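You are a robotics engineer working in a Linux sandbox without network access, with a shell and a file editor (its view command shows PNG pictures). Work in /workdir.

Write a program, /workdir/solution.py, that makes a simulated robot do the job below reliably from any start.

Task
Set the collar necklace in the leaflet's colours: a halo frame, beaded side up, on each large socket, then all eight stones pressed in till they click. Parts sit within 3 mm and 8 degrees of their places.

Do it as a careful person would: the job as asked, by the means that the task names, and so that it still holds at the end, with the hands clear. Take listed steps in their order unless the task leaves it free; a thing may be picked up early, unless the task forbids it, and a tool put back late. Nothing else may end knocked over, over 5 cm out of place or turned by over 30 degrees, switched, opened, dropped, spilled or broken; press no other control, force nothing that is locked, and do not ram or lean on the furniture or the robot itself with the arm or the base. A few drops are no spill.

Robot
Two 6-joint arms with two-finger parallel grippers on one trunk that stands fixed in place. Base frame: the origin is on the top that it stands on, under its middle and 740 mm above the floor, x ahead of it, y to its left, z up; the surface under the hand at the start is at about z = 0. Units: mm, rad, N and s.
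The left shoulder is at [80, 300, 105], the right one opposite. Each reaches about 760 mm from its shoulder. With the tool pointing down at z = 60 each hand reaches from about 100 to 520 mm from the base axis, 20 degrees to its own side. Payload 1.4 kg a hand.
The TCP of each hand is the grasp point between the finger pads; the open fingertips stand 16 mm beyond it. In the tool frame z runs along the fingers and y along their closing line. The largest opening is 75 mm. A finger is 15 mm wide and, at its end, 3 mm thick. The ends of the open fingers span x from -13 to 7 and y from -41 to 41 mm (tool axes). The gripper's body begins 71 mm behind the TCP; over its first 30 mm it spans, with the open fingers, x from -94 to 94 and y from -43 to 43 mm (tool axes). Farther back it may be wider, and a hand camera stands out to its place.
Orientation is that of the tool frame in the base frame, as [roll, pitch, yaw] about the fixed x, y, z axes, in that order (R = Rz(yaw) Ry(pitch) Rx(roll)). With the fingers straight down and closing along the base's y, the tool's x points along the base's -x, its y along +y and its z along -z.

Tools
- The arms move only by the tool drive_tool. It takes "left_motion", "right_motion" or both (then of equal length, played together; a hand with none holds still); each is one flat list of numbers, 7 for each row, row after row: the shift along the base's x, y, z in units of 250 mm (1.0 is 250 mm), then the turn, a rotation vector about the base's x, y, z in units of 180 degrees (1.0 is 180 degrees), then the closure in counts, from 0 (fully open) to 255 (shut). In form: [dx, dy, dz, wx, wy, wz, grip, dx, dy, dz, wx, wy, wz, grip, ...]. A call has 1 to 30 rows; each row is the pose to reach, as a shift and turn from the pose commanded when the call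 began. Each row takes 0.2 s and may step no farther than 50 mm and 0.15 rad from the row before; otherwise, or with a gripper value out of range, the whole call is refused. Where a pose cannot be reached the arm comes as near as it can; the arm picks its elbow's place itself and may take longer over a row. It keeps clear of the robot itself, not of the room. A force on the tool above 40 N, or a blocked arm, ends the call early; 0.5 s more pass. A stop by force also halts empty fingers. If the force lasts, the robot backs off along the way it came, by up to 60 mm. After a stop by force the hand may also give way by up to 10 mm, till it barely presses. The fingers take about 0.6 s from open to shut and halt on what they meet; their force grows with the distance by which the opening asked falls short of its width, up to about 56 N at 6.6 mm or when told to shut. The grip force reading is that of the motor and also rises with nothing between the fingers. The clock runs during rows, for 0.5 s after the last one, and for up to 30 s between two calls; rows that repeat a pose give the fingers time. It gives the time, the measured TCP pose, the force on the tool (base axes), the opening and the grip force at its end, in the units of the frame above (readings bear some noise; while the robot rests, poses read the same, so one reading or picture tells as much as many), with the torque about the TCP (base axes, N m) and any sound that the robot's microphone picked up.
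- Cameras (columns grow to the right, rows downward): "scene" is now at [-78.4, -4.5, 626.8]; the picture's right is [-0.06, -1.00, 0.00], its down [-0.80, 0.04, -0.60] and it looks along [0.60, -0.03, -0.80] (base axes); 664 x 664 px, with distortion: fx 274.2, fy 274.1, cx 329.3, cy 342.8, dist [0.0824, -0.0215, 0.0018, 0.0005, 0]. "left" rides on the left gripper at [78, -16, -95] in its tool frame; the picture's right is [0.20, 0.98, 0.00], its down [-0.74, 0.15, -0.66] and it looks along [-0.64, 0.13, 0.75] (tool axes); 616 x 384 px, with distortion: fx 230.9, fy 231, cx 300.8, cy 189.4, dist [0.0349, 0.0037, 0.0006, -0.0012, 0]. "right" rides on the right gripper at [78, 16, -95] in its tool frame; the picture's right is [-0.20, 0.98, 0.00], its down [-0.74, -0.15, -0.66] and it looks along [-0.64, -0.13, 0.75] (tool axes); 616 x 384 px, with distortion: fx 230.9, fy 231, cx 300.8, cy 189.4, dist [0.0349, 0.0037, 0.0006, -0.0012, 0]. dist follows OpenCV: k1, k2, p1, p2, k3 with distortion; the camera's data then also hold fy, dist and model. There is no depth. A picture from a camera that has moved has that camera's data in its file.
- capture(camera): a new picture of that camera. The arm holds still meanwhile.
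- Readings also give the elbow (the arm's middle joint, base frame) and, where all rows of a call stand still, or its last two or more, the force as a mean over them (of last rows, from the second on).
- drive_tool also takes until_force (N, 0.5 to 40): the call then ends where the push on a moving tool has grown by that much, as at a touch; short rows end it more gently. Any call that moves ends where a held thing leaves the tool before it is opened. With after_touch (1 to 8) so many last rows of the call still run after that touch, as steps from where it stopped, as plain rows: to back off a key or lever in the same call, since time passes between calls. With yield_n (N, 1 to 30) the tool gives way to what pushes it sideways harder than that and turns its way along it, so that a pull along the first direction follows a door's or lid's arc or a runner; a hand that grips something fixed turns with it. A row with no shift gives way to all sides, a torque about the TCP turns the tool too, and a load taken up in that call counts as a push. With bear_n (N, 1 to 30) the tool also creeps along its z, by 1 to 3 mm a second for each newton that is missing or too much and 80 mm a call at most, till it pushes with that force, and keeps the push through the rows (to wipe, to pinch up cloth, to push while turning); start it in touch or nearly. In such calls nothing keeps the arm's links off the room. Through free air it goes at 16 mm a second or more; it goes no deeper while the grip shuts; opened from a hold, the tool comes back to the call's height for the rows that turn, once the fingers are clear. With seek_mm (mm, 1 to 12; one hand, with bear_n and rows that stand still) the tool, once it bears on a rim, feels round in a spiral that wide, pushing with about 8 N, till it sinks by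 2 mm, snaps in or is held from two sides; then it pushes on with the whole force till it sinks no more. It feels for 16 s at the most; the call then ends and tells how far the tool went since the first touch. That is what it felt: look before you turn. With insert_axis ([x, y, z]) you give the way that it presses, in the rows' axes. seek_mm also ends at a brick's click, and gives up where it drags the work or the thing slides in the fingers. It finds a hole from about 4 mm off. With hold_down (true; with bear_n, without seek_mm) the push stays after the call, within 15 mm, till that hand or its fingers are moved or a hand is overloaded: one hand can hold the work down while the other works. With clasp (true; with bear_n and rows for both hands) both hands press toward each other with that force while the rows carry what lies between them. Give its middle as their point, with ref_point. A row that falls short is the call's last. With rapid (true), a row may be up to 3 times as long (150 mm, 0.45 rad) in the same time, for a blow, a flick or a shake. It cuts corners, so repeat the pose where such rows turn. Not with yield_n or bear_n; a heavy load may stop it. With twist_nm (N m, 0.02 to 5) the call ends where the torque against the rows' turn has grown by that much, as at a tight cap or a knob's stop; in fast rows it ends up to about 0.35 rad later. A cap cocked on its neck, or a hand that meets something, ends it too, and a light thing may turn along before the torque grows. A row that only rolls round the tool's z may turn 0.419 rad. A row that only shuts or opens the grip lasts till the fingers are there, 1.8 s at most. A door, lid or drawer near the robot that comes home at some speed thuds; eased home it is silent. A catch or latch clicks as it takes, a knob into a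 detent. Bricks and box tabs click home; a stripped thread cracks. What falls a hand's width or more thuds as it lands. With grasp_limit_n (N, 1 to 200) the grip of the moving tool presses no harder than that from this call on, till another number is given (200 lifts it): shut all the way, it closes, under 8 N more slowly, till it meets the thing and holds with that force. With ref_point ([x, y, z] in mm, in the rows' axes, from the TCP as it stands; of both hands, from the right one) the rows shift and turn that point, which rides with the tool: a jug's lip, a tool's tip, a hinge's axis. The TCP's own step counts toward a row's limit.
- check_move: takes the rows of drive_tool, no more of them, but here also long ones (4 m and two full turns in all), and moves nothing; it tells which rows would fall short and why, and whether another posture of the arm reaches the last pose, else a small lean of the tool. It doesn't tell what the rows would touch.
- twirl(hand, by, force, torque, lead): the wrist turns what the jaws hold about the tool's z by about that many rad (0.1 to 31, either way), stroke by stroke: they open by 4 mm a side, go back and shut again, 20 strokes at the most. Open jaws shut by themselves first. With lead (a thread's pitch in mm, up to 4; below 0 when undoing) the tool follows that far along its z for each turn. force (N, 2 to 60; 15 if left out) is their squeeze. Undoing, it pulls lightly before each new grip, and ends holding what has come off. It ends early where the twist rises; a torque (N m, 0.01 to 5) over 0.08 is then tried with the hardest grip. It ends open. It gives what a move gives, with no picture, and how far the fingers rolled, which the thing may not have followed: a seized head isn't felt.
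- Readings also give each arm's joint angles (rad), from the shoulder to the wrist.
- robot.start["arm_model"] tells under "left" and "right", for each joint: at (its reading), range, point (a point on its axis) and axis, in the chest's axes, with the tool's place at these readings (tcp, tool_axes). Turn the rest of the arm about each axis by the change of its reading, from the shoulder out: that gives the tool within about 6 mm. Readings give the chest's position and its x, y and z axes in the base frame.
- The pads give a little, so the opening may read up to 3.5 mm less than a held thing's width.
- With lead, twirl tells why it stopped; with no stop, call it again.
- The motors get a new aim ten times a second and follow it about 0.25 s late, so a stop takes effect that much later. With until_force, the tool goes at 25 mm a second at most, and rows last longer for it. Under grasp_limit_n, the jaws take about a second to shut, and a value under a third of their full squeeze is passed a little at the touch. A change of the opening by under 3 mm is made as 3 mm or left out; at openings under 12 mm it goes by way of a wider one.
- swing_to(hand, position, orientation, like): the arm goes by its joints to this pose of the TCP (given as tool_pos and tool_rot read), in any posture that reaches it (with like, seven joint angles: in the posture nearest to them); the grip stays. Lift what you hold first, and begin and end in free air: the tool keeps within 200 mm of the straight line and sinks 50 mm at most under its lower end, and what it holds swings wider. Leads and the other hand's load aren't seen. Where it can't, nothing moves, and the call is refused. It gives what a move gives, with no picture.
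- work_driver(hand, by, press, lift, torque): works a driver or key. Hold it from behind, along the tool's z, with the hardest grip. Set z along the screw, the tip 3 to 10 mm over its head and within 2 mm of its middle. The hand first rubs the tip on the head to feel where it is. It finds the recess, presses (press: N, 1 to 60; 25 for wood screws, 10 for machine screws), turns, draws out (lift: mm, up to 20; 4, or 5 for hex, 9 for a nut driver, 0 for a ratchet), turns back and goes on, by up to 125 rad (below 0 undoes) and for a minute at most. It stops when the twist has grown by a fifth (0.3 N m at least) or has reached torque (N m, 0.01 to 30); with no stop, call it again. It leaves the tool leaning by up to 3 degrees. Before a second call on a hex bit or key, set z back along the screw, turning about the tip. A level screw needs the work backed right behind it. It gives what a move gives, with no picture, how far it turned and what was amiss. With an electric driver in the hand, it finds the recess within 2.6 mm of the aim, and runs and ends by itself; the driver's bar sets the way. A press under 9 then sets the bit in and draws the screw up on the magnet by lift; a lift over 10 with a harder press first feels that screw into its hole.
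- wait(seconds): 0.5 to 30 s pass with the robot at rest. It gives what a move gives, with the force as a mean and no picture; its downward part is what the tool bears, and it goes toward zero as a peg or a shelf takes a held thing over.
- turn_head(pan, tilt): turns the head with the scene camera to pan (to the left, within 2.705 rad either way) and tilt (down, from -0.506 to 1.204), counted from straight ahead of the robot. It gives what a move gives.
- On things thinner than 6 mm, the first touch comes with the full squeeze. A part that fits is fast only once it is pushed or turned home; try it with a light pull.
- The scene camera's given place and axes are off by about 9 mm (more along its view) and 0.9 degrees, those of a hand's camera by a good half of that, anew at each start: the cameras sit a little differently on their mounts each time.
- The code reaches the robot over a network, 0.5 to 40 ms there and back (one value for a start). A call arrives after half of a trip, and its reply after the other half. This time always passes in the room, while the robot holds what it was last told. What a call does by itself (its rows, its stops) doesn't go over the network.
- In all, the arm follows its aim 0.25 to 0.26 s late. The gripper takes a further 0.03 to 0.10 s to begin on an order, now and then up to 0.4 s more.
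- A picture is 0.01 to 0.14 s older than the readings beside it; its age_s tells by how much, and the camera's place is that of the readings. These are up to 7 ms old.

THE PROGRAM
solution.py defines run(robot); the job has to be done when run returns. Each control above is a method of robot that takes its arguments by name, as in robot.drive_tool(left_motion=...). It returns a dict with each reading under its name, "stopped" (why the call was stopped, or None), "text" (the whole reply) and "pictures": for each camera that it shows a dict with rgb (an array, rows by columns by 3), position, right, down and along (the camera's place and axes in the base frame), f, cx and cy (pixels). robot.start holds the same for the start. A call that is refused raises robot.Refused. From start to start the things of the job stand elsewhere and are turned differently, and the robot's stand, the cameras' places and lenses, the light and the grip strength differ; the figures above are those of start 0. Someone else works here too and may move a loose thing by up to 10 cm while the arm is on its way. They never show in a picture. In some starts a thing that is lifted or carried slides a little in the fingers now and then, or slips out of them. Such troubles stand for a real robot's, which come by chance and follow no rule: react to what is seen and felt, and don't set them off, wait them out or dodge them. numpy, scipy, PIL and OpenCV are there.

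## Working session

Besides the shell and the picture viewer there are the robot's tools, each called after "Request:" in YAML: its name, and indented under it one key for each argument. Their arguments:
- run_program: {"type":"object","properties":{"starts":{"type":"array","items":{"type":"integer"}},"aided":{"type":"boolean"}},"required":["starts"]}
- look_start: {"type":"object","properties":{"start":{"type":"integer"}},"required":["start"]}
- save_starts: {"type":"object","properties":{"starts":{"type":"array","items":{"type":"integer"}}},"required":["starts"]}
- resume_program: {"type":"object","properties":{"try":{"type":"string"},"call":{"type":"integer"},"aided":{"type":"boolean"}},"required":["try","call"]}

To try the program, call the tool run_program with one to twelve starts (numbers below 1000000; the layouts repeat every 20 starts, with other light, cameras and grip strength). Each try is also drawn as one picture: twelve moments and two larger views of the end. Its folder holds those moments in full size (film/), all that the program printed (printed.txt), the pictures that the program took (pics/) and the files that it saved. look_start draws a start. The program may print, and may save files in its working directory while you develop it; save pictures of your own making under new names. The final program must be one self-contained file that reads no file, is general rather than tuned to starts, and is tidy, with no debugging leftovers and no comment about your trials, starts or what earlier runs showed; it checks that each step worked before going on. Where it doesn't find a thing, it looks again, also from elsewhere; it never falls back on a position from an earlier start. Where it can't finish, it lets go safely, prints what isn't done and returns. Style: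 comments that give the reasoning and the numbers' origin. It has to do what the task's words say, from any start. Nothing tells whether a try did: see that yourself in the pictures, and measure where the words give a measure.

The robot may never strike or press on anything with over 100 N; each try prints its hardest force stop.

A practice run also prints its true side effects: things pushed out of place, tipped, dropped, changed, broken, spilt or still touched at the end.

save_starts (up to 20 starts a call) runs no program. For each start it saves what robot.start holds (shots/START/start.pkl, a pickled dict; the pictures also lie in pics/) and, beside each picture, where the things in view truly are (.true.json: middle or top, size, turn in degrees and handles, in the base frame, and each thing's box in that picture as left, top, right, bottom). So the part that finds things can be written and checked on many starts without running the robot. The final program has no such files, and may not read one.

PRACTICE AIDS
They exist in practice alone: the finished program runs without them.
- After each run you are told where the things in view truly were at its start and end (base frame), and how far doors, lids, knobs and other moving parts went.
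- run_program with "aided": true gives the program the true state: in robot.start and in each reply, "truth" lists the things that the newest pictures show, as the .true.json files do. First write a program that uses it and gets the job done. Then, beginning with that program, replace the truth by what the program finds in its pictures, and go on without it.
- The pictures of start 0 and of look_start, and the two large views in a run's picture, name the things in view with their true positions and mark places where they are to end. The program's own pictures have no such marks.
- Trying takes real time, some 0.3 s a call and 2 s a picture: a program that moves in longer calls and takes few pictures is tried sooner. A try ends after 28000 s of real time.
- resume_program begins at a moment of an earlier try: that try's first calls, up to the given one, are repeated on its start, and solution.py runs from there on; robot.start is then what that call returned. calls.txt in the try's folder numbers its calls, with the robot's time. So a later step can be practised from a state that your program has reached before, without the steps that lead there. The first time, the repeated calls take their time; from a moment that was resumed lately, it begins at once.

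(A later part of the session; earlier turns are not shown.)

```bash
cd /workdir && cat src/50_ground.py src/60_bench.py src/70_stock.py
```

```text
# ------------------------------------------------------- room for the hands

FRONT = 60.0              # how far ahead of the head's mast the arms' feet stand


class Ground:
    """A height map of everything that a hand could touch, in cells of 1 mm."""
    LOW, CELLS = np.array([-480.0, -640.0]), (860, 1280)

    def __init__(self, collar, robot_parts, parts=()):
        xs, ys = (low + np.arange(count) for low, count in zip(self.LOW, self.CELLS))
        beyond = np.maximum(np.abs(xs)[:, None] - BOARD_HALF[0], np.abs(ys) - BOARD_HALF[1])
        self.z = np.where(beyond > 0, 0, np.where(beyond > -RIM_WIDTH, RIM_Z, BOARD_Z)).astype(np.float32)
        self.z += np.maximum(xs - LEAFLET_X + 1, 0)[:, None] / np.tan(LEAFLET_LEAN)
        lying = flat_pose(*collar)
        cells = np.round(collar[:2] - self.LOW).astype(int) + np.mgrid[-135:136, -135:136].reshape(2, -1).T
        cells = cells[on_collar((cells + self.LOW - collar[:2]) @ lying[:2, :2])]
        self.z[tuple(cells.T)] = np.maximum(self.z[tuple(cells.T)], PLATE_Z)
        self.flat = self.z.copy()
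        discs = [(*p[:2], 4.5, SOCKET_Z) for p in apply(lying, SOCKETS)]
        discs += [(*p, POST_R, POST_Z) for p in POSTS] + [(x, y, r, HOLDER_Z) for x, y, r, _ in HOLDERS]
        discs += [(*p.centre[:2], p.shape.radius, p.top) for p in parts] + robot_parts
        self.robot_parts = robot_parts
        for x, y, radius, z in discs:
            rows, columns = (np.flatnonzero(np.abs(d) <= radius) for d in (xs - x, ys - y))
            inside = np.hypot(xs[rows, None] - x, ys[columns] - y) <= radius
            self.z[np.ix_(rows, columns)] = np.maximum(self.z[np.ix_(rows, columns)], z * inside)
        self.wide = {0: self.z}

    def height(self, points, margin=0, layer=None):
        """The highest thing within margin of each point."""
        if margin not in self.wide:
            disc = cv2.getStructuringElement(cv2.MORPH_ELLIPSE, (2 * margin + 1,) * 2)
            self.wide[margin] = cv2.dilate(self.z, disc)
        cell = np.clip(np.round(np.asarray(points)[..., :2] - self.LOW), 0, np.array(self.CELLS) - 1).astype(int)
        return (self.wide[margin] if layer is None else layer)[cell[..., 0], cell[..., 1]]

    def support(self, points):
        """The height of the table, the board or the collar's plate."""
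        return self.height(points, layer=self.flat)

    def open(self, points):
        """Whether a part could lie there: between the arms' feet and the leaflet, and not within the robot."""
        return np.all([points[..., 0] < LEAFLET_X - 3, points[..., 0] > self.robot_parts[0][0] + FRONT]
                      + [norm(points[..., :2] - (x, y)) > radius + 8 for x, y, radius, z in self.robot_parts if z > 1], 0)

    def edges(self):
        """Points on all that the map knows to show an edge, the ruler at the near rim and the leaflet's foot."""
        marked = (cv2.morphologyEx(self.z, cv2.MORPH_GRADIENT, np.ones((2, 2))) > 1.9) | (self.z > self.flat)
        marked &= self.z < 40
        x, y = (-self.LOW).astype(int)
        marked[x - 137:x - 131, y - 240:y + 240] = marked[x + int(LEAFLET_X) - 5:x + int(LEAFLET_X) + 5] = True
        top, foot = (way(self.z, np.ones((3, 3)))[marked] for way in (cv2.dilate, cv2.erode))
        return np.concatenate([np.c_[np.argwhere(marked) + self.LOW, z] for z in (top, (top + foot) / 2, foot)])

    def depth(self, points, margin=0):
        return (self.height(points, margin) - points[..., 2]).max()

    def crowding(self, arm, T, shut, opening):
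        """The cost of a pose for a hand that opens between two widths; infinite where it would hit."""
        # The hand's lean is good to about a degree, which is 2 mm at its body.
        body = apply(T, arm.body)
        if self.depth(body, 6) > -3:
            return np.inf
        fingers = apply(T, finger_cloud(shut, opening))
        depths = np.array([self.depth(fingers, margin) for margin in (0, 1, 2, 4)])
        if depths[0] > 1.2:
            return np.inf
        return np.clip(depths - 0.3, 0, 1.5) @ [3.0, 2.0, 1.0, 0.3] + 0.2 * np.clip(self.depth(body, 12) + 9, 0, 10)


@lru_cache(maxsize=None)
def finger_cloud(shut, opening):
    """Points on both fingers as they move between two widths. They widen away from the camera."""
    points = []
    for z in np.r_[16.5, 14.4, 12, 9, 6:-58:-5]:
        far = np.interp(z, (-57, 14.4, 16.5), (-100, -6.4, -5.5))
        thick = np.interp(z, (-57, -35, -11, 16.5), (25, 17.5, 7.6, 3.0))
        xs, ys = np.linspace(far, 6.2, 7), np.linspace(shut / 2, opening / 2 + thick, 4)
        points.append(np.stack(np.broadcast_arrays(xs[:, None], np.r_[ys, -ys], z), -1).reshape(-1, 3))
    return np.concatenate(points)

# ----------------------------------------------------- looking and travelling

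CARRY_Z = 38.0            # fingertips in transit: a held stone clears one on the rim by 7 mm and can't fall far
YAWS = np.arange(-180, 180, 15) * DEG


def raised(T, z):
    """T lifted till its fingertips are at least at z."""
    return shifted(T, max(z - apply(T, TIP)[2], 0) * UP)


class Bench:
    """Both arms and what is known of the things before them."""

    def __init__(self, robot):
        self.robot = robot
        # Till the board is found, take it to lie straight ahead; that does for parking the arms.
        self.board, self.collar = flat_pose(320, 0, 0), np.r_[COLLAR_ON_BOARD, 0]
        self.lost = True                    # whether the board has to be found before anything else
        self.arms = [Arm(robot, side, self.board) for side in ("left", "right")]
        self.out = list(self.arms)          # the arms that aren't parked
        self.loose = []                     # the parts that are still to be set
        self.frames, self.stones = {}, {}   # the colours that are set, by socket
        self.clicked = {}                   # whether it clicked, for each socket that a stone was left in
        self.held = None                    # the part in a hand, in that tool's frame
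        self.last_seen = None               # the place of the part that is being worked on
        self.attempt = None                 # the arm and the goal of the last travel
        self.failures = []                  # the attempts that ended in a setback
        self.refuted = []                   # the places where a closer look or a grip has found no stone
        self.rng = np.random.default_rng(0)

    @property
    def parts(self):
        """All parts that lie or sit somewhere."""
        return (self.loose + [self.seated(k, FRAME, colour) for k, colour in self.frames.items()]
                + [self.seated(k, LARGE if k < 5 else MINI, colour) for k, colour in self.stones.items()])

    def seated(self, k, shape, colour):
        foot = PLATE_Z if shape is FRAME else SOCKET_Z - CLICK_DEPTH
        return Part(shape, colour, np.r_[self.socket(k)[:2], foot + shape.foot], UP)

    def socket(self, k):
        return apply(flat_pose(*self.collar), SOCKETS[k])

    def ground(self, without=None):
        # The head's mast stands at the base's origin; each arm's foot on a flush plate 200 mm long.
        *feet, mast = self.pillars[:, :2]
        robot_parts = [(*mast, 55, 700)] + [(*foot, 52, 150) for foot in feet]
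        robot_parts += [(*foot + y * self.board[1, :2], 48, 0.5) for foot in feet for y in (-68, 68)]
        return Ground(self.collar, robot_parts, [p for p in self.parts if p is not without])

    def look(self, arm):
        """Take a picture with a hand's camera, and place it, the arm and the collar by it."""
        view = arm.capture()
        for other in self.arms:
            other.hide(view, *((2, 46) if other is arm else ()))
        parts = self.parts + ([self.held.moved(arm.tool)] if self.held else [])
        view.hidden = [(p.middle, p.shape.radius + (0 if p.shape is FRAME else 1.5)) for p in parts if not on_post(p)]
        collar = locate(arm, view, self.collar, (1, 1, DEG))
        if collar is not None:
            self.collar = collar
        event('view',T=view.T,side=arm.side,mount=arm.mount,opening=arm.opening,collar=self.collar,placed=view.placed,tag=getattr(self,'tag',''),held=self.held and vars(self.held)|{'shape':self.held.shape.name})  #dbg
        return view

    def overview(self):
        """Park the arms and find board and collar with the head's camera; gives its view."""
        for arm in list(self.out):
            self.park(arm)
        pan, tilt = self.robot.start["head pan, tilt"]
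        for turn in ((0, 0), (0.12, 0), (-0.12, 0.05), (0, -0.12)):
            if any(turn):
                self.robot.turn_head(pan=pan + turn[0], tilt=min(tilt + turn[1], 1.2))
            found = find_board(self.robot.capture(camera="scene")["pictures"]["scene"])
            if found:
                break
        else:
            raise Trouble("the head's camera doesn't show the board with the collar")
        board, view, collar = found
        shift = gap(board, self.board)
        if self.lost or norm(shift[:3]) + 300 * abs(shift[5]) > 10:
            self.board, self.loose, self.lost = board, [], False
            for arm in self.arms:
                arm.forget(board)
        if norm((collar - self.collar) * [1, 1, 100]) > 3:
            self.collar = collar
        for arm in self.arms:
            arm.hide(view)
        return view

    @property
    def pillars(self):
        """Where the arms' feet and the head's mast stand."""
        return np.array([arm.foot for arm in self.arms] + [np.linalg.inv(self.board)[:3, 3]])

    def cramp(self, arm, T):
        """How far the hand comes into the zones round the pillars where the robot may hold it back."""
        hand = apply(T, np.r_[arm.body, [TIP]])[:, None]
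        return ([125, 125, 135] - norm((hand - self.pillars)[..., :2])).max()

    def strain(self, arm, T, clearance=46):
        """The cost of a pose for an arm: near its limits or the robot, stretched out or across the other's side."""
        ahead, across = apply(self.board, T[:3, 3])[:2] * [1, -1 if arm.side == "left" else 1]
        # The hands stay in front of the line through the arms' feet.
        q = arm.solve(T) if ahead > FRONT and across < 260 and norm(T[:2, 3] - arm.foot[:2]) < 620 else None
        # Folded by more than 148 degrees, the arm comes near itself; by less than 35, its wrist lags behind the order.
        if q is None or arm.room(q) < 2 * DEG or q[2] > 148 * DEG or arm.clearance(q) < clearance:
            return np.inf
        return (max(1 - arm.room(q) / (12 * DEG), 0) + 2 * max(q[2] - 2.0, 0) + 0.25 * abs(q[5])
                + max(across, 0) / 150 + max(across - 150, 0) / 40
                + max(46 * DEG - q[2], 0) / (4 * DEG) + max(self.cramp(arm, T) - 20, 0) / 50
                + max(75 - arm.clearance(q), 0) / 25)

    def reachable(self, arm, T, opening, spare):
        """Whether the robot lets a hand come down to a pose, with so much to spare towards itself."""
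        reach = norm(T[:3, 3] - arm.foot)
        if self.cramp(arm, T) < 0 and all(reach < norm(T[:3, 3] - other.foot) + 200 for other in self.arms):
            return True
        inward = unit(min((self.pillars - T[:3, 3]) * [1, 1, 0], key=norm))
        goals = placed(down(0), self.hub(arm, 90)), raised(T, 60), shifted(T, spare * inward)
        path = [arm.solve(goal) for goal in goals]
        if any(q is None for q in path):
            return False
        if not self.held and abs(arm.opening - opening) > 4:
            # The robot judges by the fingers as they are.
            self.lift(arm)
            arm.set_fingers(opening)
        # Near itself the robot cuts a long row short where short ones get through.
        path = [(arm.q + path[0]) / 2, path[0], (path[0] + path[1]) / 2, *np.linspace(*path[1:], 9)]
        while max(arm.held_back(arm.leading(path)), default=0) > len(path) - 6:
            # It may be the other arm that is in the way.
            others = [other for other in self.out if other is not arm]
            if not others:
                return False
            self.park(others[0])
        return True

    def room_cost(self, ground, arm, T, opening):
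        """The cost of a pose to look from. A picture isn't worth coming near the arm itself."""
        cost = ground.crowding(arm, T, 0, opening)
        return cost if np.isinf(cost) else cost + self.strain(arm, T, 65)

    def grudge(self, arm, T):
        """The cost of a pose like those that have failed: within 40 mm across and 25 degrees."""
        return sum(max(3 - 5 * norm((T - failed)[:3, :3].ravel()), 0) for which, failed in self.failures
                   if which is arm and norm((T - failed)[:2, 3]) < 40)

    def cheapest(self, options, extra, spare=4.0):
        """Of (cost, (arm, pose, opening, ...)) pairs, the cheapest in reach once the slow extra(*option) is added.

        After setbacks the costs are shaken a little, so that nothing is tried again just as it was.
        """
        best, shake = (np.inf, None), 0.3 * min(len(self.failures), 4)
        options = [(cost + shake * self.rng.random(), option) for cost, option in options]
        for cost, option in sorted(options, key=lambda pair: pair[0]):
            if cost >= best[0]:
                break
            cost += self.grudge(*option[:2]) + extra(*option)
            if cost < best[0] and self.reachable(*option[:3], spare):
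                best = cost, option
        return best

    def hub(self, arm, z):
        """A place in the open, ahead of an arm and towards the robot's middle."""
        return arm.foot + 290 * unit([1, -0.5 if arm.side == "left" else 0.5, 0]) @ self.board[:3, :3] + z * UP

    def park(self, arm):
        """Draw an arm back beside its own foot, out of the other's way and the head camera's."""
        out = 1 if arm.side == "left" else -1
        goal = np.linalg.inv(self.board) @ placed(down(0.2 * out, -25 * DEG), arm.pivots[0] * [1, 1, 0]
                                                  + [185, 35 * out, 125])
        self.sweep(arm, goal, 20)
        self.out.remove(arm)

    def travel(self, arm, goal, opening=None):
        """Bring a hand to goal. Only one arm at a time is out over the board."""
        for other in list(self.out):
            if other is not arm:
                self.park(other)
        self.out, self.attempt = [arm], (arm, goal)
        self.sweep(arm, goal, opening)

    def lift(self, arm, pace=9.0):
        height = CARRY_Z - apply(arm.tool, TIP)[2]
        if height > 6:
            arm.rise(height, pace)

    def sweep(self, arm, goal, opening=None, pace=30.0):
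        """Lift the hand, take it round whatever is in the way, and let it down to goal."""
        self.lift(arm)
        ground, here, over = self.ground(), arm.tool, raised(goal, CARRY_Z)
        hub = self.hub(arm, max(55, min(apply(here, TIP)[2], apply(over, TIP)[2])))
        halfway = placed(here[:3, :3], apply(over, TIP)), placed(over[:3, :3], apply(here, TIP))
        away, back = (shifted(T, 90 * self.board[0, :3]) for T in (here, over))
        out, home = (shifted(T, 70 * unit((T[:3, 3] - arm.foot) * [1, 1, 0])) for T in (here, over))
        best = np.inf, None
        for via in ([], halfway[:1], halfway[1:], [away, back], [placed(down(0), hub)],
                    [placed(here[:3, :3], hub), placed(over[:3, :3], hub)], [away, placed(down(0), hub), back],
                    [out, placed(down(0), hub), home], [raised(here, 100), raised(over, 100)]):
            path = arm.route(list(via) + [over], pace)
            if path:
                poses = [arm.true(q)[0] for q in path]
                points = np.array([apply(T, np.r_[arm.body, [TIP]]) for T in poses])
                tight = min(map(arm.clearance, path))
                depth = max(min(max(ground.depth(points, 8), (62 - tight) / 5), 3), ground.depth(points, 3), 48 - tight)
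                if depth < 4 and max(self.cramp(arm, T) for T in poses) > 0:
                    # The sooner the robot would hold the arm back, the worse.
                    orders = arm.leading(path)
                    orders = orders[:1] + orders[::-(len(path) // 29 + 1)][::-1]
                    depth = max([depth] + [5 - row / len(orders) for row in arm.held_back(orders)])
                best = min(best, (depth, path), key=lambda pair: pair[0])
                if depth < 0:
                    break
        note('travel',arm.side,apply(goal,TIP),'depth',best[0],len(via))  #dbg
        if best[0] > 6:
            raise Trouble(f"the {arm.side} hand finds no free way")
        arm.follow(best[1], opening)
        if over[2, 3] > goal[2, 3] + 0.5:
            arm.move(goal)

    def viewpoint(self, point, arms, height, slant, earlier):
        """An arm, a pose and an opening with which its camera sees point well: at that slant, from a new side."""
        ground, options = self.ground(), []
        # The camera sees best a little behind the fingertips; if need be it looks between them.
        stances = (0, 0.45 * height - 5, 20), (1.0, -25, 75), (1.7, -65, 75), (2.5, -110, 75)
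        for arm, yaw, lean, (cost, ahead, opening) in product(arms, YAWS, (0, -15, -30, 20), stances):
            T = placed(down(yaw, lean * DEG), np.r_[point[:2], height] + ahead * heading(yaw))
            sight = unit(apply(T, arm.mount[:3, 3]) - point)
            cost += sum(2.5 * max(1 - norm(sight - unit(v.eye - point)) / 0.75, 0) for v in earlier)
            cost += abs(tilt_of(sight) - slant) / (30 * DEG) + self.blindness(point, yaw) + 0.6 * (arm not in self.out)
            options.append((cost, (arm, T, opening)))
        return self.cheapest(options, partial(self.room_cost, ground))[1]

    def blindness(self, point, yaw):
        """The cost of looking from point away from the collar, whose edges place a picture best."""
        away = point[:2] - self.collar[:2]
        return 0.5 * (1 + heading(yaw)[:2] @ unit(away)) * min(norm(away) / 150, 1)

    def views_of(self, point, count, height, slant=25 * DEG, arms=None, earlier=()):
        """Up to count new views of point, each from another side, with the fingertips at that height."""
        views = []
        for _ in range(count):
            found = self.viewpoint(point, arms or self.arms, height, slant, [*earlier, *views])
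            if found:
                self.travel(*found)
                views.append(self.look(found[0]))
        return views



# ------------------------------------------------------------- taking stock

KIT = Counter({FRAME: 5, LARGE: 5, MINI: 3})


def grid_points(xs, ys):
    return np.array([(x, y, 10.0) for x in xs for y in ys])


class Stock(Bench):
    """Finding the parts."""

    @property
    def missing(self):
        return KIT - Counter(part.shape for part in self.parts)

    def survey(self, points):
        """Views from close above that show each point's surroundings twice."""
        views = []
        for arm in sorted(self.arms, key=lambda arm: arm not in self.out):
            mine = [p for p in points if min(self.arms, key=lambda a: norm(a.foot - p)) is arm]
            if mine and arm.untaught:
                # The arm's readings are still centimetres off; the collar is the landmark to begin on.
                views += self.views_of(self.socket(2), 2, 65, arms=[arm])
                if arm.untaught:
                    continue
            while mine:
                point = mine.pop(int(np.argmin(norm(np.array(mine) - arm.tool[:3, 3]))))
                around = point + 25 * heading(np.arange(4) * np.pi / 2)
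                earlier = [v for v in views if v.placed and norm(v.eye - point) < 235 and v.sees(around).all()]
                if len(earlier) < 2:
                    views += self.views_of(point, 1, 55, arms=[arm], earlier=earlier)
        return views

    def inspect(self, part):
        """Measure a part afresh from three sides, slantwise to show its tilt; None if there is none at its place."""
        self.tag = 'close'  #dbg
        views, ground = self.views_of(part.middle, 3, CARRY_Z, 40 * DEG), self.ground(without=part)
        if part.shape is FRAME:
            return recognise_frame(views, part.centre, ground)
        stone = recognise_stone(views, part.middle, ground)
        note('inspect',part,part.centre,'->',stone and (str(stone),stone.centre,round(tilt_of(stone.axis)/DEG),round(float(stone.score),2)))  #dbg
        return stone if stone and stone.score > 0.14 and self.vacant(stone, part) else None

    def vacant(self, part, without=None):
        """Whether a newly found part is neither a known one nor one of the board's white rings."""
        taken = [(p.middle, p.shape.radius) for p in self.parts
                 if p is not without and (p.shape is FRAME) == (part.shape is FRAME)]
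        if part.shape is not FRAME and part.colour not in STONES:
            taken += [((x, y, HOLDER_Z - 3), radius) for x, y, radius, _ in HOLDERS]
            taken += [((*post, POST_Z - 3), POST_R + 2) for post in POSTS]
        if part.shape is MINI and part.colour is None and part.score < 0.45:
            # An empty socket looks a little like a small stone's back.
            taken += [(self.socket(k), 5) for k in range(8)]
        return all(norm(part.middle - middle) > radius for middle, radius in taken)

    def search(self, views, low, high):
        """Recognise anew all loose parts between the corners low and high."""
        old = [p for p in self.loose if (p.centre[:2] > low).all() and (p.centre[:2] < high).all()]
        self.loose = [p for p in self.loose if p not in old]
        ground = self.ground()
        likely = [p.centre for p in old if p.shape is FRAME] + [np.r_[post, POST_Z - 0.6] for post in POSTS]
        likely += [self.seated(k, FRAME, None).centre for k in range(5)]
        for point in likely + [point for _, point in hints(views, ground, low, high)[0][:12]]:
            if self.missing[FRAME] and self.vacant(Part(FRAME, None, point, UP)):
                frame = recognise_frame(views, point, ground)
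                if frame and not on_post(frame):
                    frame = self.inspect(frame)
                if frame and self.vacant(frame):
                    self.loose.append(frame)

        ground, doubtful = self.ground(), []
        likely = [p.middle for p in old if p.shape is not FRAME] + [self.socket(k) + 3 * UP for k in self.clicked]
        for point in likely + [point for _, point in hints(views, ground, low, high)[1][:20]]:
            if any(norm(point[:2] - p.middle[:2]) < p.shape.radius + 2
                   for p in self.parts + doubtful if p.shape is not FRAME):
                continue
            stone = recognise_stone(views, point, ground)
            if stone and stone.score > 0.12 and self.vacant(stone):
                close = [v for v in best_views(views, point) if norm(v.eye - point) < 250]
                note('candidate',stone,stone.centre,tilt_of(stone.axis)/DEG,stone.score,len(close))  #dbg
                known = any(p.colour == stone.colour and norm(p.middle - stone.middle) < 2.5 for p in old)
                if known or stone.colour in STONES and stone.score > 0.3 and len(close) > 1:
                    self.loose.append(stone)
                else:
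                    # Few and far views fit anything, so their score says less. What was refuted before waits.
                    stone.score *= (2 + len(close)) / 6 / (1 + sum(norm(p - stone.centre) < 8 for p in self.refuted))
                    doubtful.append(stone)
        missing = self.missing
        for stone in sorted(doubtful, key=lambda stone: -stone.score)[:8]:
            if missing[LARGE] or missing[MINI]:
                found = self.inspect(stone)
                if found is None:
                    self.refuted.append(stone.centre)
                elif missing[found.shape]:
                    # A white stone on the pale collar scores no better than a false find, so keep it but go on.
                    self.loose.append(found)
                    missing[found.shape] -= int(found.score > 0.3)
        note('stock',*[f'{p}{p.centre.round()}{tilt_of(p.axis)/DEG:.0f}' for p in self.loose])  #dbg

    def take_stock(self, near=None):
        """Look for what is missing: round near, then on the board, then wherever a hand reaches."""
        self.tag = 'survey'  #dbg
        if near is not None:
            views = self.survey(near * [1, 1, 0] + grid_points((-60, 60), (-60, 60)))
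            self.search(views + self.views_of(near, 1, 55), near[:2] - 115, near[:2] + 115)
        areas = grid_points((-190, -80, 30, 130), range(-240, 241, 120)), \
            grid_points(range(-300, 141, 110), range(-360, 361, 90))
        for points in areas:
            if self.missing:
                self.tag = 'survey'  #dbg
                scene = self.overview()
                views = self.survey(points[self.ground().open(points)])
                self.search([scene] + views, np.array([-400, -430]), np.array([LEAFLET_X, 430]))

    def pattern(self):
        """The leaflet's colours for frames and stones, once they agree with the parts at hand."""
        panel, ground = apply(LEAFLET, PANEL), self.ground()
        options = [(back / 40 + abs(yaw) / 30 + 0.5 * (arm not in self.out),
                    (arm, placed(down(yaw * DEG, lean * DEG), np.r_[panel[:2], 55] - back * heading(yaw * DEG)), 75))
                   for arm in self.arms for back in (115, 145, 175, 205) for yaw in range(-30, 31, 15)
                   for lean in (-22, -30)]
        readings, colours = [], None
        for _ in range(4):
            chosen = self.cheapest(options, partial(self.room_cost, ground))[1]
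            if chosen is None:
                break
            options = [(cost, o) for cost, o in options if norm(o[1][:3, 3] - chosen[1][:3, 3]) > 20]
            self.travel(*chosen)
            self.tag = 'leaflet'  #dbg
            readings += filter(None, [read_leaflet(self.look(chosen[0]))])
            if not readings:
                continue
            misfits = [{name: sum(r[i][name] for r in readings) for name in names} for i, names in enumerate(readings[0])]
            colours = [min(misfit, key=misfit.get) for misfit in misfits]
            # The parts show their colours better than the print, so each must find a place in the pattern.
            at_hand = [part.colour for part in self.parts if part.colour]
            costs = np.reshape([[misfit.get(name, 1e3) - min(misfit.values()) for misfit in misfits] for name in at_hand],
                               (len(at_hand), len(misfits)))
            rows, places = linear_sum_assignment(costs)
            for row, place in zip(rows, places):
                if costs[row, place] < 0.2 * len(readings):
                    colours[place] = at_hand[row]
            if costs[rows, places].sum() == 0:
                break
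        if colours is None:
            raise Trouble("the leaflet can't be read")
        return colours[:5], colours[5:]
```

```bash
cd /workdir && cat src/80_hands.py
```

```text
# ----------------------------------------------------------- picking and placing

# Leaning by -50 degrees the hand meets the table with its camera, by +37 with its fingers' roots.
LEANS = np.array([-48, -44, -38, -30, -20, -10, 0, 10, 20, 26, 31, 35]) * DEG
FINE_YAWS = np.arange(-180, 180, 5) * DEG
CLEARANCE = 9.0            # by which the fingers open wider than a part
RAKE = 50.0                # by which a part that can't be gripped is pushed along
# Where room is short the hand stands aside, as far as its 12 mm pads allow, or opens less: cost, shift, clearance.
STANCES = sorted((cost + more, aside, clearance) for cost, aside in ((0, 0), (1, -2.7), (1.5, 2.3), (2.5, -5))
                 for more, clearance in ((0, CLEARANCE), (1.5, 5.0)))


@dataclass
class Grip:
    arm: Arm
    R: np.ndarray          # the tool's axes
    point: np.ndarray      # where in the tool's frame the part's middle is to be
    opening: float


def span(part):
    """The opening that clears a part."""
    return 2 * part.shape.radius + CLEARANCE


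def standoff(held):
    """By how much the fingertips stand out under a held frame; it is let go that far over what it comes to lie on."""
    return max(TIP[2] - 0.5 - held.foot[2], 0) * (held.shape is FRAME)


def pitch_of(axis, yaw):
    """How far an axis leans towards yaw."""
    return np.arctan2(axis @ heading(yaw), axis[2])


def wrapped(angle):
    return (angle + np.pi) % (2 * np.pi) - np.pi


def tilt_cost(tilt):
    """The cost of letting go of a stone at that tilt, by the turns that it will still need.

    From its centre of mass: under 12 degrees it stands up, under 65 it comes to rest on stud and
    rim, under 97 on its rim, and beyond that on its dome.
    """
    return np.interp(abs(wrapped(tilt)) / DEG, (0, 8, 14, 35, 55, 88, 97, 110), (0, 1, 4, 4, 5.5, 7, 10, 20))


def righted(R, axis):
    """R turned the shortest way till axis, given in its frame, points up."""
    turn = np.cross(R @ axis, UP)
    return rot(unit(turn) * tilt_of(R @ axis)) @ R


class Hands(Stock):
    """Taking parts up and setting them down."""

    def arm_cost(self, arm, T):
        """The cost of working at a pose, for the arm and for its camera."""
        yaw = np.arctan2(-T[0, 1], T[1, 1])
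        return self.blindness(T[:3, 3], yaw) + self.strain(arm, T) + self.strain(arm, raised(T, CARRY_Z)) / 10

    def work_cost(self, ground, arm, T, opening):
        """The cost of a pose at which the fingers open to let go."""
        cost = ground.crowding(arm, T, opening - CLEARANCE, opening)
        return cost if np.isinf(cost) else cost + self.arm_cost(arm, T)

    def grip_at(self, ground, part, arm, R):
        """The cost and the best grip on a part's rim with the tool's axes R."""
        # The tips reach 1.4 mm past the middle of a rim that is in line with them, and so stay clear
        # of a frame under the stone; a rim that lies across them needs twice that. They are longer
        # on the camera's side, so the part is taken a little towards it.
        bite = 1.8 if part.shape is FRAME else 1.4 + 1.4 * abs(part.axis @ R[:, 0])
        width, least, best = 2 * part.shape.radius, np.inf, None
        for cost, aside, clearance in STANCES:
            if cost >= least:
                break
            point = TIP + [1.7 + aside, 0, 0.2 * aside - bite]
            fingers = apply(placed(R, part.middle, point), finger_cloud(width, width + clearance))
            lift = max((ground.support(fingers) - fingers[:, 2]).max() + 0.2, 0)
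            if lift < bite:
                grip = Grip(arm, R, point - lift * R[2], width + clearance)
                cost += 1.5 * lift + ground.crowding(arm, placed(R, part.middle, grip.point), width, grip.opening)
                if cost < least:
                    least, best = cost, grip
        return least + (self.arm_cost(arm, placed(R, part.middle, best.point)) if best else 0), best

    def plan_grip(self, part, extra):
        """The cost and the best grip on a part, given extra(arm, yaw, lean) as the cost of what is to follow."""
        ground, options = self.ground(without=part), []
        for yaw, lean in product(FINE_YAWS, LEANS):
            R = down(yaw, lean)
            # The pads turn a part square to them only if it is nearly so; else it can just be moved.
            askew = abs(np.arcsin(part.axis @ R[:, 1]))
            for arm in self.arms:
                cost = min((askew / (9 * DEG)) ** 2, 6 + 3 * askew) + abs(lean) / (20 * DEG) + extra(arm, yaw, lean)
                options.append((cost + 0.3 * (arm not in self.out), (arm, placed(R, part.middle), span(part))))
        cost, option = self.cheapest(options, lambda arm, T, _: self.grip_at(ground, part, arm, T[:3, :3])[0])
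        grip = option and self.grip_at(ground, part, option[0], option[1][:3, :3])[1]
        note('grip',part,cost,option and (option[0].side,round(np.arctan2(-grip.R[0,1],grip.R[1,1])/DEG),round(np.arcsin(grip.R[2,0])/DEG),round(float(grip.point[0]),1),round(float(16.9-grip.point[2]),1),round(grip.opening-2*part.shape.radius)))  #dbg
        return cost, grip

    def plan_seat(self, arm, held, k):
        """The cost and the tool's axes with which arm best sets a held part on socket k."""
        ground, goal = self.ground(), self.seated(k, held.shape, held.colour).centre + standoff(held) * UP
        options = [(0.0, (arm, placed(righted(down(yaw), held.axis), goal, held.centre), span(held))) for yaw in YAWS]
        cost, option = self.cheapest(options, partial(self.work_cost, ground))
        return cost, option and option[1][:3, :3]

    def steer(self, arm, point, target, tolerance, look=None):
        """Bring a point of the tool to target(), and check by the camera (by look, if given).

        The tolerance is along the camera's heading, along the closing line and in height. Each
        trim lands about 0.7 mm at random, so it takes some tries, and the later ones may be less good.
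        """
        seen, blocked, far, short = False, 0, 0, 0.0
        for tries in range(28):
            T = arm.tool
            miss, side = target() + short * UP - apply(T, point), unit(T[:3, 1] * [1, 1, 0])
            off = norm(np.array([np.cross(side, UP), side, UP]) @ miss / tolerance)
            if off < 1.2 + max(tries - 8, 0) / 7:
                if seen:
                    note('steer',tries,miss)  #dbg
                    return
                (look or self.look)(arm)
                seen = True
                continue
            seen, far = False, far + (norm(miss) > 5)
            if far > 4:
                break
            if norm(miss) > 5:
                arm.move(shifted(T, miss), pace=6)
            else:
                arm.trim(point, miss)
            sunk = (apply(T, point) - apply(arm.tool, point))[2]
            blocked += miss[2] < -0.4 and sunk < -0.3 * miss[2] and arm.straining
            if blocked == 2:
                # The hand stands on something. A little short of the aim will do, more won't.
                arm.relax()
                blocked, short = 0, (apply(arm.tool, point) - target())[2] + 0.3
                note('blocked',short,arm.reply[arm.side+'_contact_force'])  #dbg
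                if short > 2.3:
                    raise Trouble(f"the {arm.side} hand meets something {short:.1f} mm over its aim")
        raise Trouble(f"the {arm.side} hand stays {norm(miss):.1f} mm off its aim")

    def sight(self, arm, part, doubt=1.0):
        """Find a part again in a new picture, where errors of the hand's place cancel; gives its shift."""
        patch = Patch(self.look(arm), part.middle)
        found = fit_part(part, [patch], patch.shifts(doubt * np.array([1, 1, 0.35])), rounds=8)
        note('sight',found.centre-part.centre,found.score,part.score)  #dbg
        shift = norm(found.centre - part.centre)
        if found.score < 0.05 or shift > 2.5 * doubt:
            self.loose.remove(part)
            raise Trouble(f"the {part} isn't where it was")
        part.centre = found.centre
        return shift

    def gauge(self, arm):
        """Measure the held part's place between the fingers, which centre it but may let it slide."""
        if arm.empty:
            raise Trouble(f"the {self.held} isn't between the fingers")
        view = copy(self.look(arm))
        view.T = arm.mount
        patch = Patch(view, self.held.middle)
        found = fit_part(self.held, [patch], patch.shifts((1.5, 0.3, 0.5)), rounds=9)
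        free = fit_part(found, [patch], patch.shifts((1, 0.5, 0.5)), [(0, 0.2, 0)])  #dbg
        note('gauge',found.centre,found.centre-self.held.centre,found.score,'w',arm.opening,'free',free.centre-found.centre,np.cross(found.axis,free.axis)/DEG,free.score)  #dbg
        self.held = found

    def pinch(self, part, grip):
        """Bring the pads round a part's rim and shut them lightly; gives the part in the tool's frame.

        A stone on its stud tips if one finger reaches it 0.7 mm before the other, and then won't
        click. The moving fingers shake the joints loose, so their orders are eased first, and a
        touch that has slipped all the same is done again.
        """
        arm, tippy = grip.arm, part.shape is not FRAME and tilt_of(part.axis) < 8 * DEG

        def settled(arm):
            arm.relax()
            self.sight(arm, part)

        # Let go on a ledge, a stone may fall off it.
        ledge = np.ptp(self.ground().support(part.hull)) > 3
        self.sight(arm, part)
        for retries in reversed(range(1 if ledge else 4)):
            self.steer(arm, grip.point, lambda: part.middle, (1.5, 0.45 if tippy else 0.8, 0.75), settled)
            arm.touch()
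            held = part.moved(np.linalg.inv(arm.tool))
            miss = np.abs(held.middle - grip.point)
            note('pinch',held.middle-grip.point)  #dbg
            if not retries or miss[2] < (1.1 if part.shape is FRAME else 1.4) and (miss[1] < 0.7 or not tippy):
                return held
            arm.release(grip.opening)
            # Tipping over takes a stone's rim 2 mm aside.
            if self.sight(arm, part) > 1.3 and tippy:
                raise Trouble(f"the {part} has moved at the touch")

    def pick(self, part, grip):
        arm = grip.arm
        self.tag = 'pick'  #dbg
        over = part.top + 5 - apply(placed(grip.R, part.middle, grip.point), finger_cloud(0, 0))[:, 2].min()
        self.travel(arm, placed(grip.R, part.middle + (over + 3) * UP, grip.point), grip.opening)
        self.sight(arm, part, 2.0)
        self.steer(arm, grip.point, lambda: part.middle + over * UP, (1.5, 1.2, 3))
        arm.move(placed(grip.R, part.middle + 2.5 * UP, grip.point), pace=5)
        held = self.pinch(part, grip)
        arm.squeeze()
        if arm.empty:
            self.refuted.append(part.centre)
        self.loose.remove(part)
        axis = unit(held.axis * [1, abs(held.axis[1]) > np.sin(20 * DEG), 1])
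        self.held = replace(held, axis=axis, centre=held.middle * [1, 0, 1] + axis * part.shape.rim / 2)
        self.gauge(arm)
        self.lift(arm, 6)
        self.gauge(arm)

    def let_go(self, arm):
        """Take the push off, open the fingers and draw them up. Gives the part as it was left."""
        arm.send([arm.q + np.clip(arm.order - arm.q, -FRICTION / 2, FRICTION / 2)] * 2)
        part, self.held = self.held.moved(arm.tool), None
        arm.release(span(part))
        self.lift(arm, 5)
        return part

    def set_down(self, arm, k):
        """Stand the held part on a free spot of the mat, handy for socket k; as upright as the hand can lean."""
        ground, held = self.ground(), self.held
        self.tag = 'down'  #dbg
        fitter = min(self.arms, key=lambda a: norm(a.foot - self.socket(k)))
        spots = grid_points(range(-120, 111, 10), range(-220, 221, 10)) * [1, 1, 0] + BOARD_Z * UP
        spots = spots[ground.height(spots, int(held.shape.radius) + 12) <= BOARD_Z]
        spots = spots[norm(spots[:, None] - apply(flat_pose(*self.collar), SOCKETS)).min(1) > 45]
        costs = (sum(np.maximum(np.abs(norm(spots - a.foot) - 300) - 50, 0) / 40 for a in (arm, fitter))
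                 + norm(spots - self.socket(2)) / 200 + 0.5 * (ground.height(spots, 32) > BOARD_Z))
        needed, hull = -pitch_of(down(0) @ held.axis, 0), held.hull
        options = []
        for cost, spot in sorted(zip(costs, spots), key=lambda pair: pair[0])[:60:5]:
            for lean in {np.clip(needed, min(most, 0), max(most, 0)) for most in LEANS}:
                for yaw in YAWS[::2]:
                    R = down(yaw, lean)
                    options.append((cost + tilt_cost(tilt_of(R @ held.axis)) + abs(lean) / (40 * DEG),
                                    (arm, placed(R, spot + standoff(held) * UP, hull[np.argmin(hull @ R[2])]),
                                     span(held))))
        cost, option = self.cheapest(options, partial(self.work_cost, ground))
        if option is None:
            raise Trouble(f"there is no room to set the {held} down")
        R = option[1][:3, :3]
        lowest = hull[np.argmin(hull @ R[2])]
        spot = apply(option[1], lowest)
        note('down',spot,cost,needed/DEG,tilt_of(R@held.axis)/DEG)  #dbg
        self.travel(arm, placed(R, spot + 8 * UP, lowest))
        self.gauge(arm)
        self.steer(arm, lowest, lambda: spot + 2 * UP, (4, 4, 1.2))
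        arm.lower(lowest, 5)
        self.look(arm)
        note('touch',apply(arm.tool,lowest)-spot)  #dbg
        self.loose.append(self.let_go(arm))

    def plan_rake(self, part):
        """The cost and the best push that takes a part into the open: arm, first pose, opening, way.

        With the far pad of a wide open hand, the hand itself is over the part's goal from the start.
        Shut fingers can also lean sideways or stand askew, which keeps the hand's camera off the
        arm's foot, and where there is no room behind the part they come down on its flank.
        """
        ground, options = self.ground(without=part), []
        floor, radius = ground.support(part.middle), part.shape.radius
        margin = max(m for m in range(int(radius)) if ground.height(part.middle, m) <= floor + 1 or m == 0)
        styles = [(66, 0, 0, 5), *product([0], np.arange(-26, 27, 13) * DEG, (-25 * DEG, 0, 25 * DEG), (5, 0, -3))]
        for bearing in FINE_YAWS[::2]:
            way = heading(bearing)
            # The way must be free and not lead towards the robot; its end should be clear of walls and handy.
            goal = part.middle + (RAKE - 5) * way
            if (ground.height(part.middle + np.outer(np.arange(5, RAKE + 6, 5), way), margin).max() > floor + 1
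                    or norm(self.pillars - goal).min() < min(norm(self.pillars - part.middle).min(), 170)):
                continue
            handy = abs(min(norm(goal - arm.foot) for arm in self.arms) - 300) / 30
            handy += sum(ground.height(goal, room) > floor + 1 for room in (12, 20)) + 9 * (not ground.open(goal))
            for (opening, roll, skew, behind), side, lean in product(styles, (1, -1), LEANS[3:-1]):
                yaw = bearing + skew + side * np.pi / 2
                # Shut fingers are 6 mm thick. Leaning, their tips' corners hang lower than their middle.
                tip = part.middle + ((opening / 2 or -3) - radius - behind) * heading(bearing + skew)
                tip[2] = floor + 5 - behind / 2 + 6 * abs(np.sin(lean)) + 3 * abs(np.sin(roll))
                R = rot(roll * heading(yaw)) @ down(yaw, lean)
                cost = handy + (abs(lean) + abs(roll) + abs(skew)) / (20 * DEG) + (5 - behind) / 2.5
                for aside in (1, -2, -4, -7):
                    # The part rolls off a fingertip that passes farther than its half width from the part's middle.
                    first = placed(R, tip, TIP + [aside, 0, 0])
                    off = abs(np.cross(apply(first, TIP) - part.middle, way)[2])
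                    options += [(cost + (off / 5) ** 2, (arm, first, opening, way)) for arm in self.arms if off < 7.5]

        def room(arm, first, opening, way):
            cost, last = 0.0, shifted(first, RAKE * way)
            for T in (first, (first + last) / 2, last):
                # The pads' rubber sticks to whatever it brushes.
                if np.isinf(cost) or ground.depth(apply(T, finger_cloud(opening, opening)), 1) > -0.5:
                    return np.inf
                cost += ground.crowding(arm, T, opening, opening) / 2
            return cost + self.arm_cost(arm, first) + self.strain(arm, last) / 2

        # Held back a little, the finger still meets the part.
        return self.cheapest(options, room, spare=0.5)

    def rake(self, part, arm, first, opening, way):
        """Push a part along, in stages so that a caught finger shows. It may roll, so it has to be looked for."""
        self.tag = 'rake'  #dbg
        note('rake',arm.side,apply(first,TIP),way,first[:3,2],opening)  #dbg
        self.travel(arm, raised(first, part.top + 10), opening)
        self.steer(arm, TIP, lambda: apply(raised(first, part.top + 4), TIP), (1.2, 1.2, 2))
        # Should the part still be here afterwards, then this push has failed.
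        self.failures.append(self.attempt)
        self.loose.remove(part)
        self.last_seen = part.centre + RAKE * way
        for length in np.linspace(0, RAKE, 5):
            arm.move(shifted(first, length * way), pace=4)
            self.look(arm)
            note('raking',apply(arm.tool,TIP)-apply(first,TIP)-length*way)  #dbg
        self.lift(arm, 6)

    def aim(self, arm, k, foot, offset, tolerance):
        """Hold foot just over socket k, where the shoulder's arc will take it down to the socket's middle."""
        arc = arm.levers(foot)[:, 1]
        self.steer(arm, foot, lambda: self.socket(k) + offset + 1.5 * UP + 3 * arc / arc[2] * [1, 1, 0], tolerance)

    def carry(self, arm, k):
        """Take the held part over socket k, after a look at what is there."""
        # The pads give by up to 3.5 mm.
        if not -4.5 < arm.opening - 2 * self.held.shape.radius < 1.0:
            raise Trouble(f"the fingers are {arm.opening:.1f} mm apart, so they don't hold the {self.held} by its rim")
        R = self.plan_seat(arm, self.held, k)[1]
        if R is None:
            raise Trouble(f"the {arm.side} hand has no room at socket {k + 1}")
        self.tag = 'seat'  #dbg
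        if self.held.shape is LARGE:
            # With the hand a little past it, the camera sees the frame clear of the stone.
            past = placed(R, self.socket(k) + 14 * UP - 22 * unit(R[:, 0] * [1, 1, 0]), self.held.foot)
            self.travel(arm, past if np.isfinite(self.work_cost(self.ground(), arm, past, span(self.held)))
                        else placed(R, self.socket(k) + 35 * UP, self.held.foot))
            self.check_frames([self.look(arm)], [k])
        self.travel(arm, placed(R, self.socket(k) + 12 * UP, self.held.foot))
        self.gauge(arm)

    def check_frames(self, views, sockets):
        """Make sure that the frames on these sockets still lie there, as far as the views show them."""
        ground = Ground(self.collar, [])
        for k in sockets:
            place = self.seated(k, FRAME, None).centre
            frame = recognise_frame(views, place, ground)
            if best_views(views, place) and not (frame and norm((frame.centre - place)[:2]) < 3.5):
                self.last_seen = place
                raise Trouble(f"the {self.frames.pop(k)} frame doesn't lie on socket {k + 1}")

    def find_socket(self, arm, k, rim, least):
        """Let the held part down on socket k, trying to and fro, till its foot is least under the socket's top.

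        rim is the foot's height there when it has missed. One camera can't tell a part that has slid
        out of the fingers from one that has slid along them, but a stop above rim does.
        """
        R, clicks = arm.tool[:3, :3], arm.clicks
        ahead = unit(-R[:, 0] * [1, 1, 0])
        for offset in (0, 0, 1.2, -1.2, 0, 2.2, -2.2):
            foot = self.held.foot
            self.aim(arm, k, foot, offset * ahead, (0.5, 0.5, 1.0))
            arm.lower(foot, 8.5)
            self.gauge(arm)
            place = apply(arm.tool, self.held.foot) - self.socket(k)
            note('frame down' if self.held.shape is FRAME else 'stud down',k,offset,place)  #dbg
            if arm.clicks > clicks or place[2] < -least and norm(place[:2]) < 2.5:
                return
            sight = self.held.middle - arm.mount[:3, 3]
            self.held.centre -= sight / (arm.tool[:3, :3] @ sight)[2] * np.clip(place[2] - rim - 0.6, 0, 1.5)
            arm.move(placed(R, self.socket(k) + 4 * UP, self.held.foot), pace=4)
        raise Trouble(f"the {self.held} doesn't find socket {k + 1}")

    def seat_frame(self, arm, k):
        """Lay the held frame over socket k. Its hole leaves 1.8 mm all round; the plate lies 3.7 mm lower."""
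        self.carry(arm, k)
        self.find_socket(arm, k, 0.0, 1.9)
        self.frames[k] = self.let_go(arm).colour
        self.check_frames([self.look(arm)], [k])

    def seat_stone(self, arm, k):
        """Set the held stone's stud into the funnel of socket k and press till it clicks."""
        self.carry(arm, k)
        clicks = arm.clicks
        # A stud's round tip stops 0.7 mm under the socket's top on its rim, and 2.6 mm in its funnel.
        self.find_socket(arm, k, -0.7, 1.6)
        if arm.clicks == clicks:
            arm.press(self.held.foot, (12, 18, 22))
        colour, shape = self.held.colour, self.held.shape
        self.clicked[k] = arm.clicks > clicks
        if self.clicked[k]:
            self.stones[k] = colour
        self.let_go(arm)
        if not self.clicked[k]:
            # Held a little askew or too deep, a stone doesn't go home; let go, it can right itself.
            self.loose.append(Part(shape, colour, self.socket(k) + (shape.foot - 2.8) * UP, UP))
            self.press_home(self.loose[-1], k)

    def press_home(self, stone, k):
        """Press on the dome of a stone that stands in socket k with the shut fingertips."""
        ground, crown = self.ground(without=stone), stone.centre + stone.shape.dome * UP
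        self.tag = 'top'  #dbg
        options = [(abs(lean) / 8 + 0.6 * (arm not in self.out), (arm, placed(down(yaw, lean * DEG), crown), span(stone)))
                   for arm in self.arms for yaw in YAWS for lean in (0, -10, 10)]
        chosen = self.cheapest(options, partial(self.work_cost, ground))[1]
        if chosen is None:
            raise Trouble(f"no hand reaches socket {k + 1}")
        arm, T, opening = chosen
        self.travel(arm, raised(T, crown[2] + 8), opening)
        self.sight(arm, stone)
        if norm((stone.centre - self.socket(k))[:2]) > 2.5:
            raise Trouble(f"the {stone} doesn't stand in socket {k + 1}")
        arm.set_fingers(0)
        clicks = arm.clicks
        self.aim(arm, k, TIP, (crown[2] - SOCKET_Z + 1) * UP, (1.0, 0.7, 1.0))
        arm.lower(TIP, 7)
        note('top down',apply(arm.tool,TIP)-crown)  #dbg
        arm.press(TIP, (12, 18, 24, 30))
        self.clicked[k] = arm.clicks > clicks
        if not self.clicked[k]:
            raise Trouble(f"the {stone} doesn't click into socket {k + 1}")
        self.loose.remove(stone)
        self.stones[k] = stone.colour
        self.lift(arm, 5)
```

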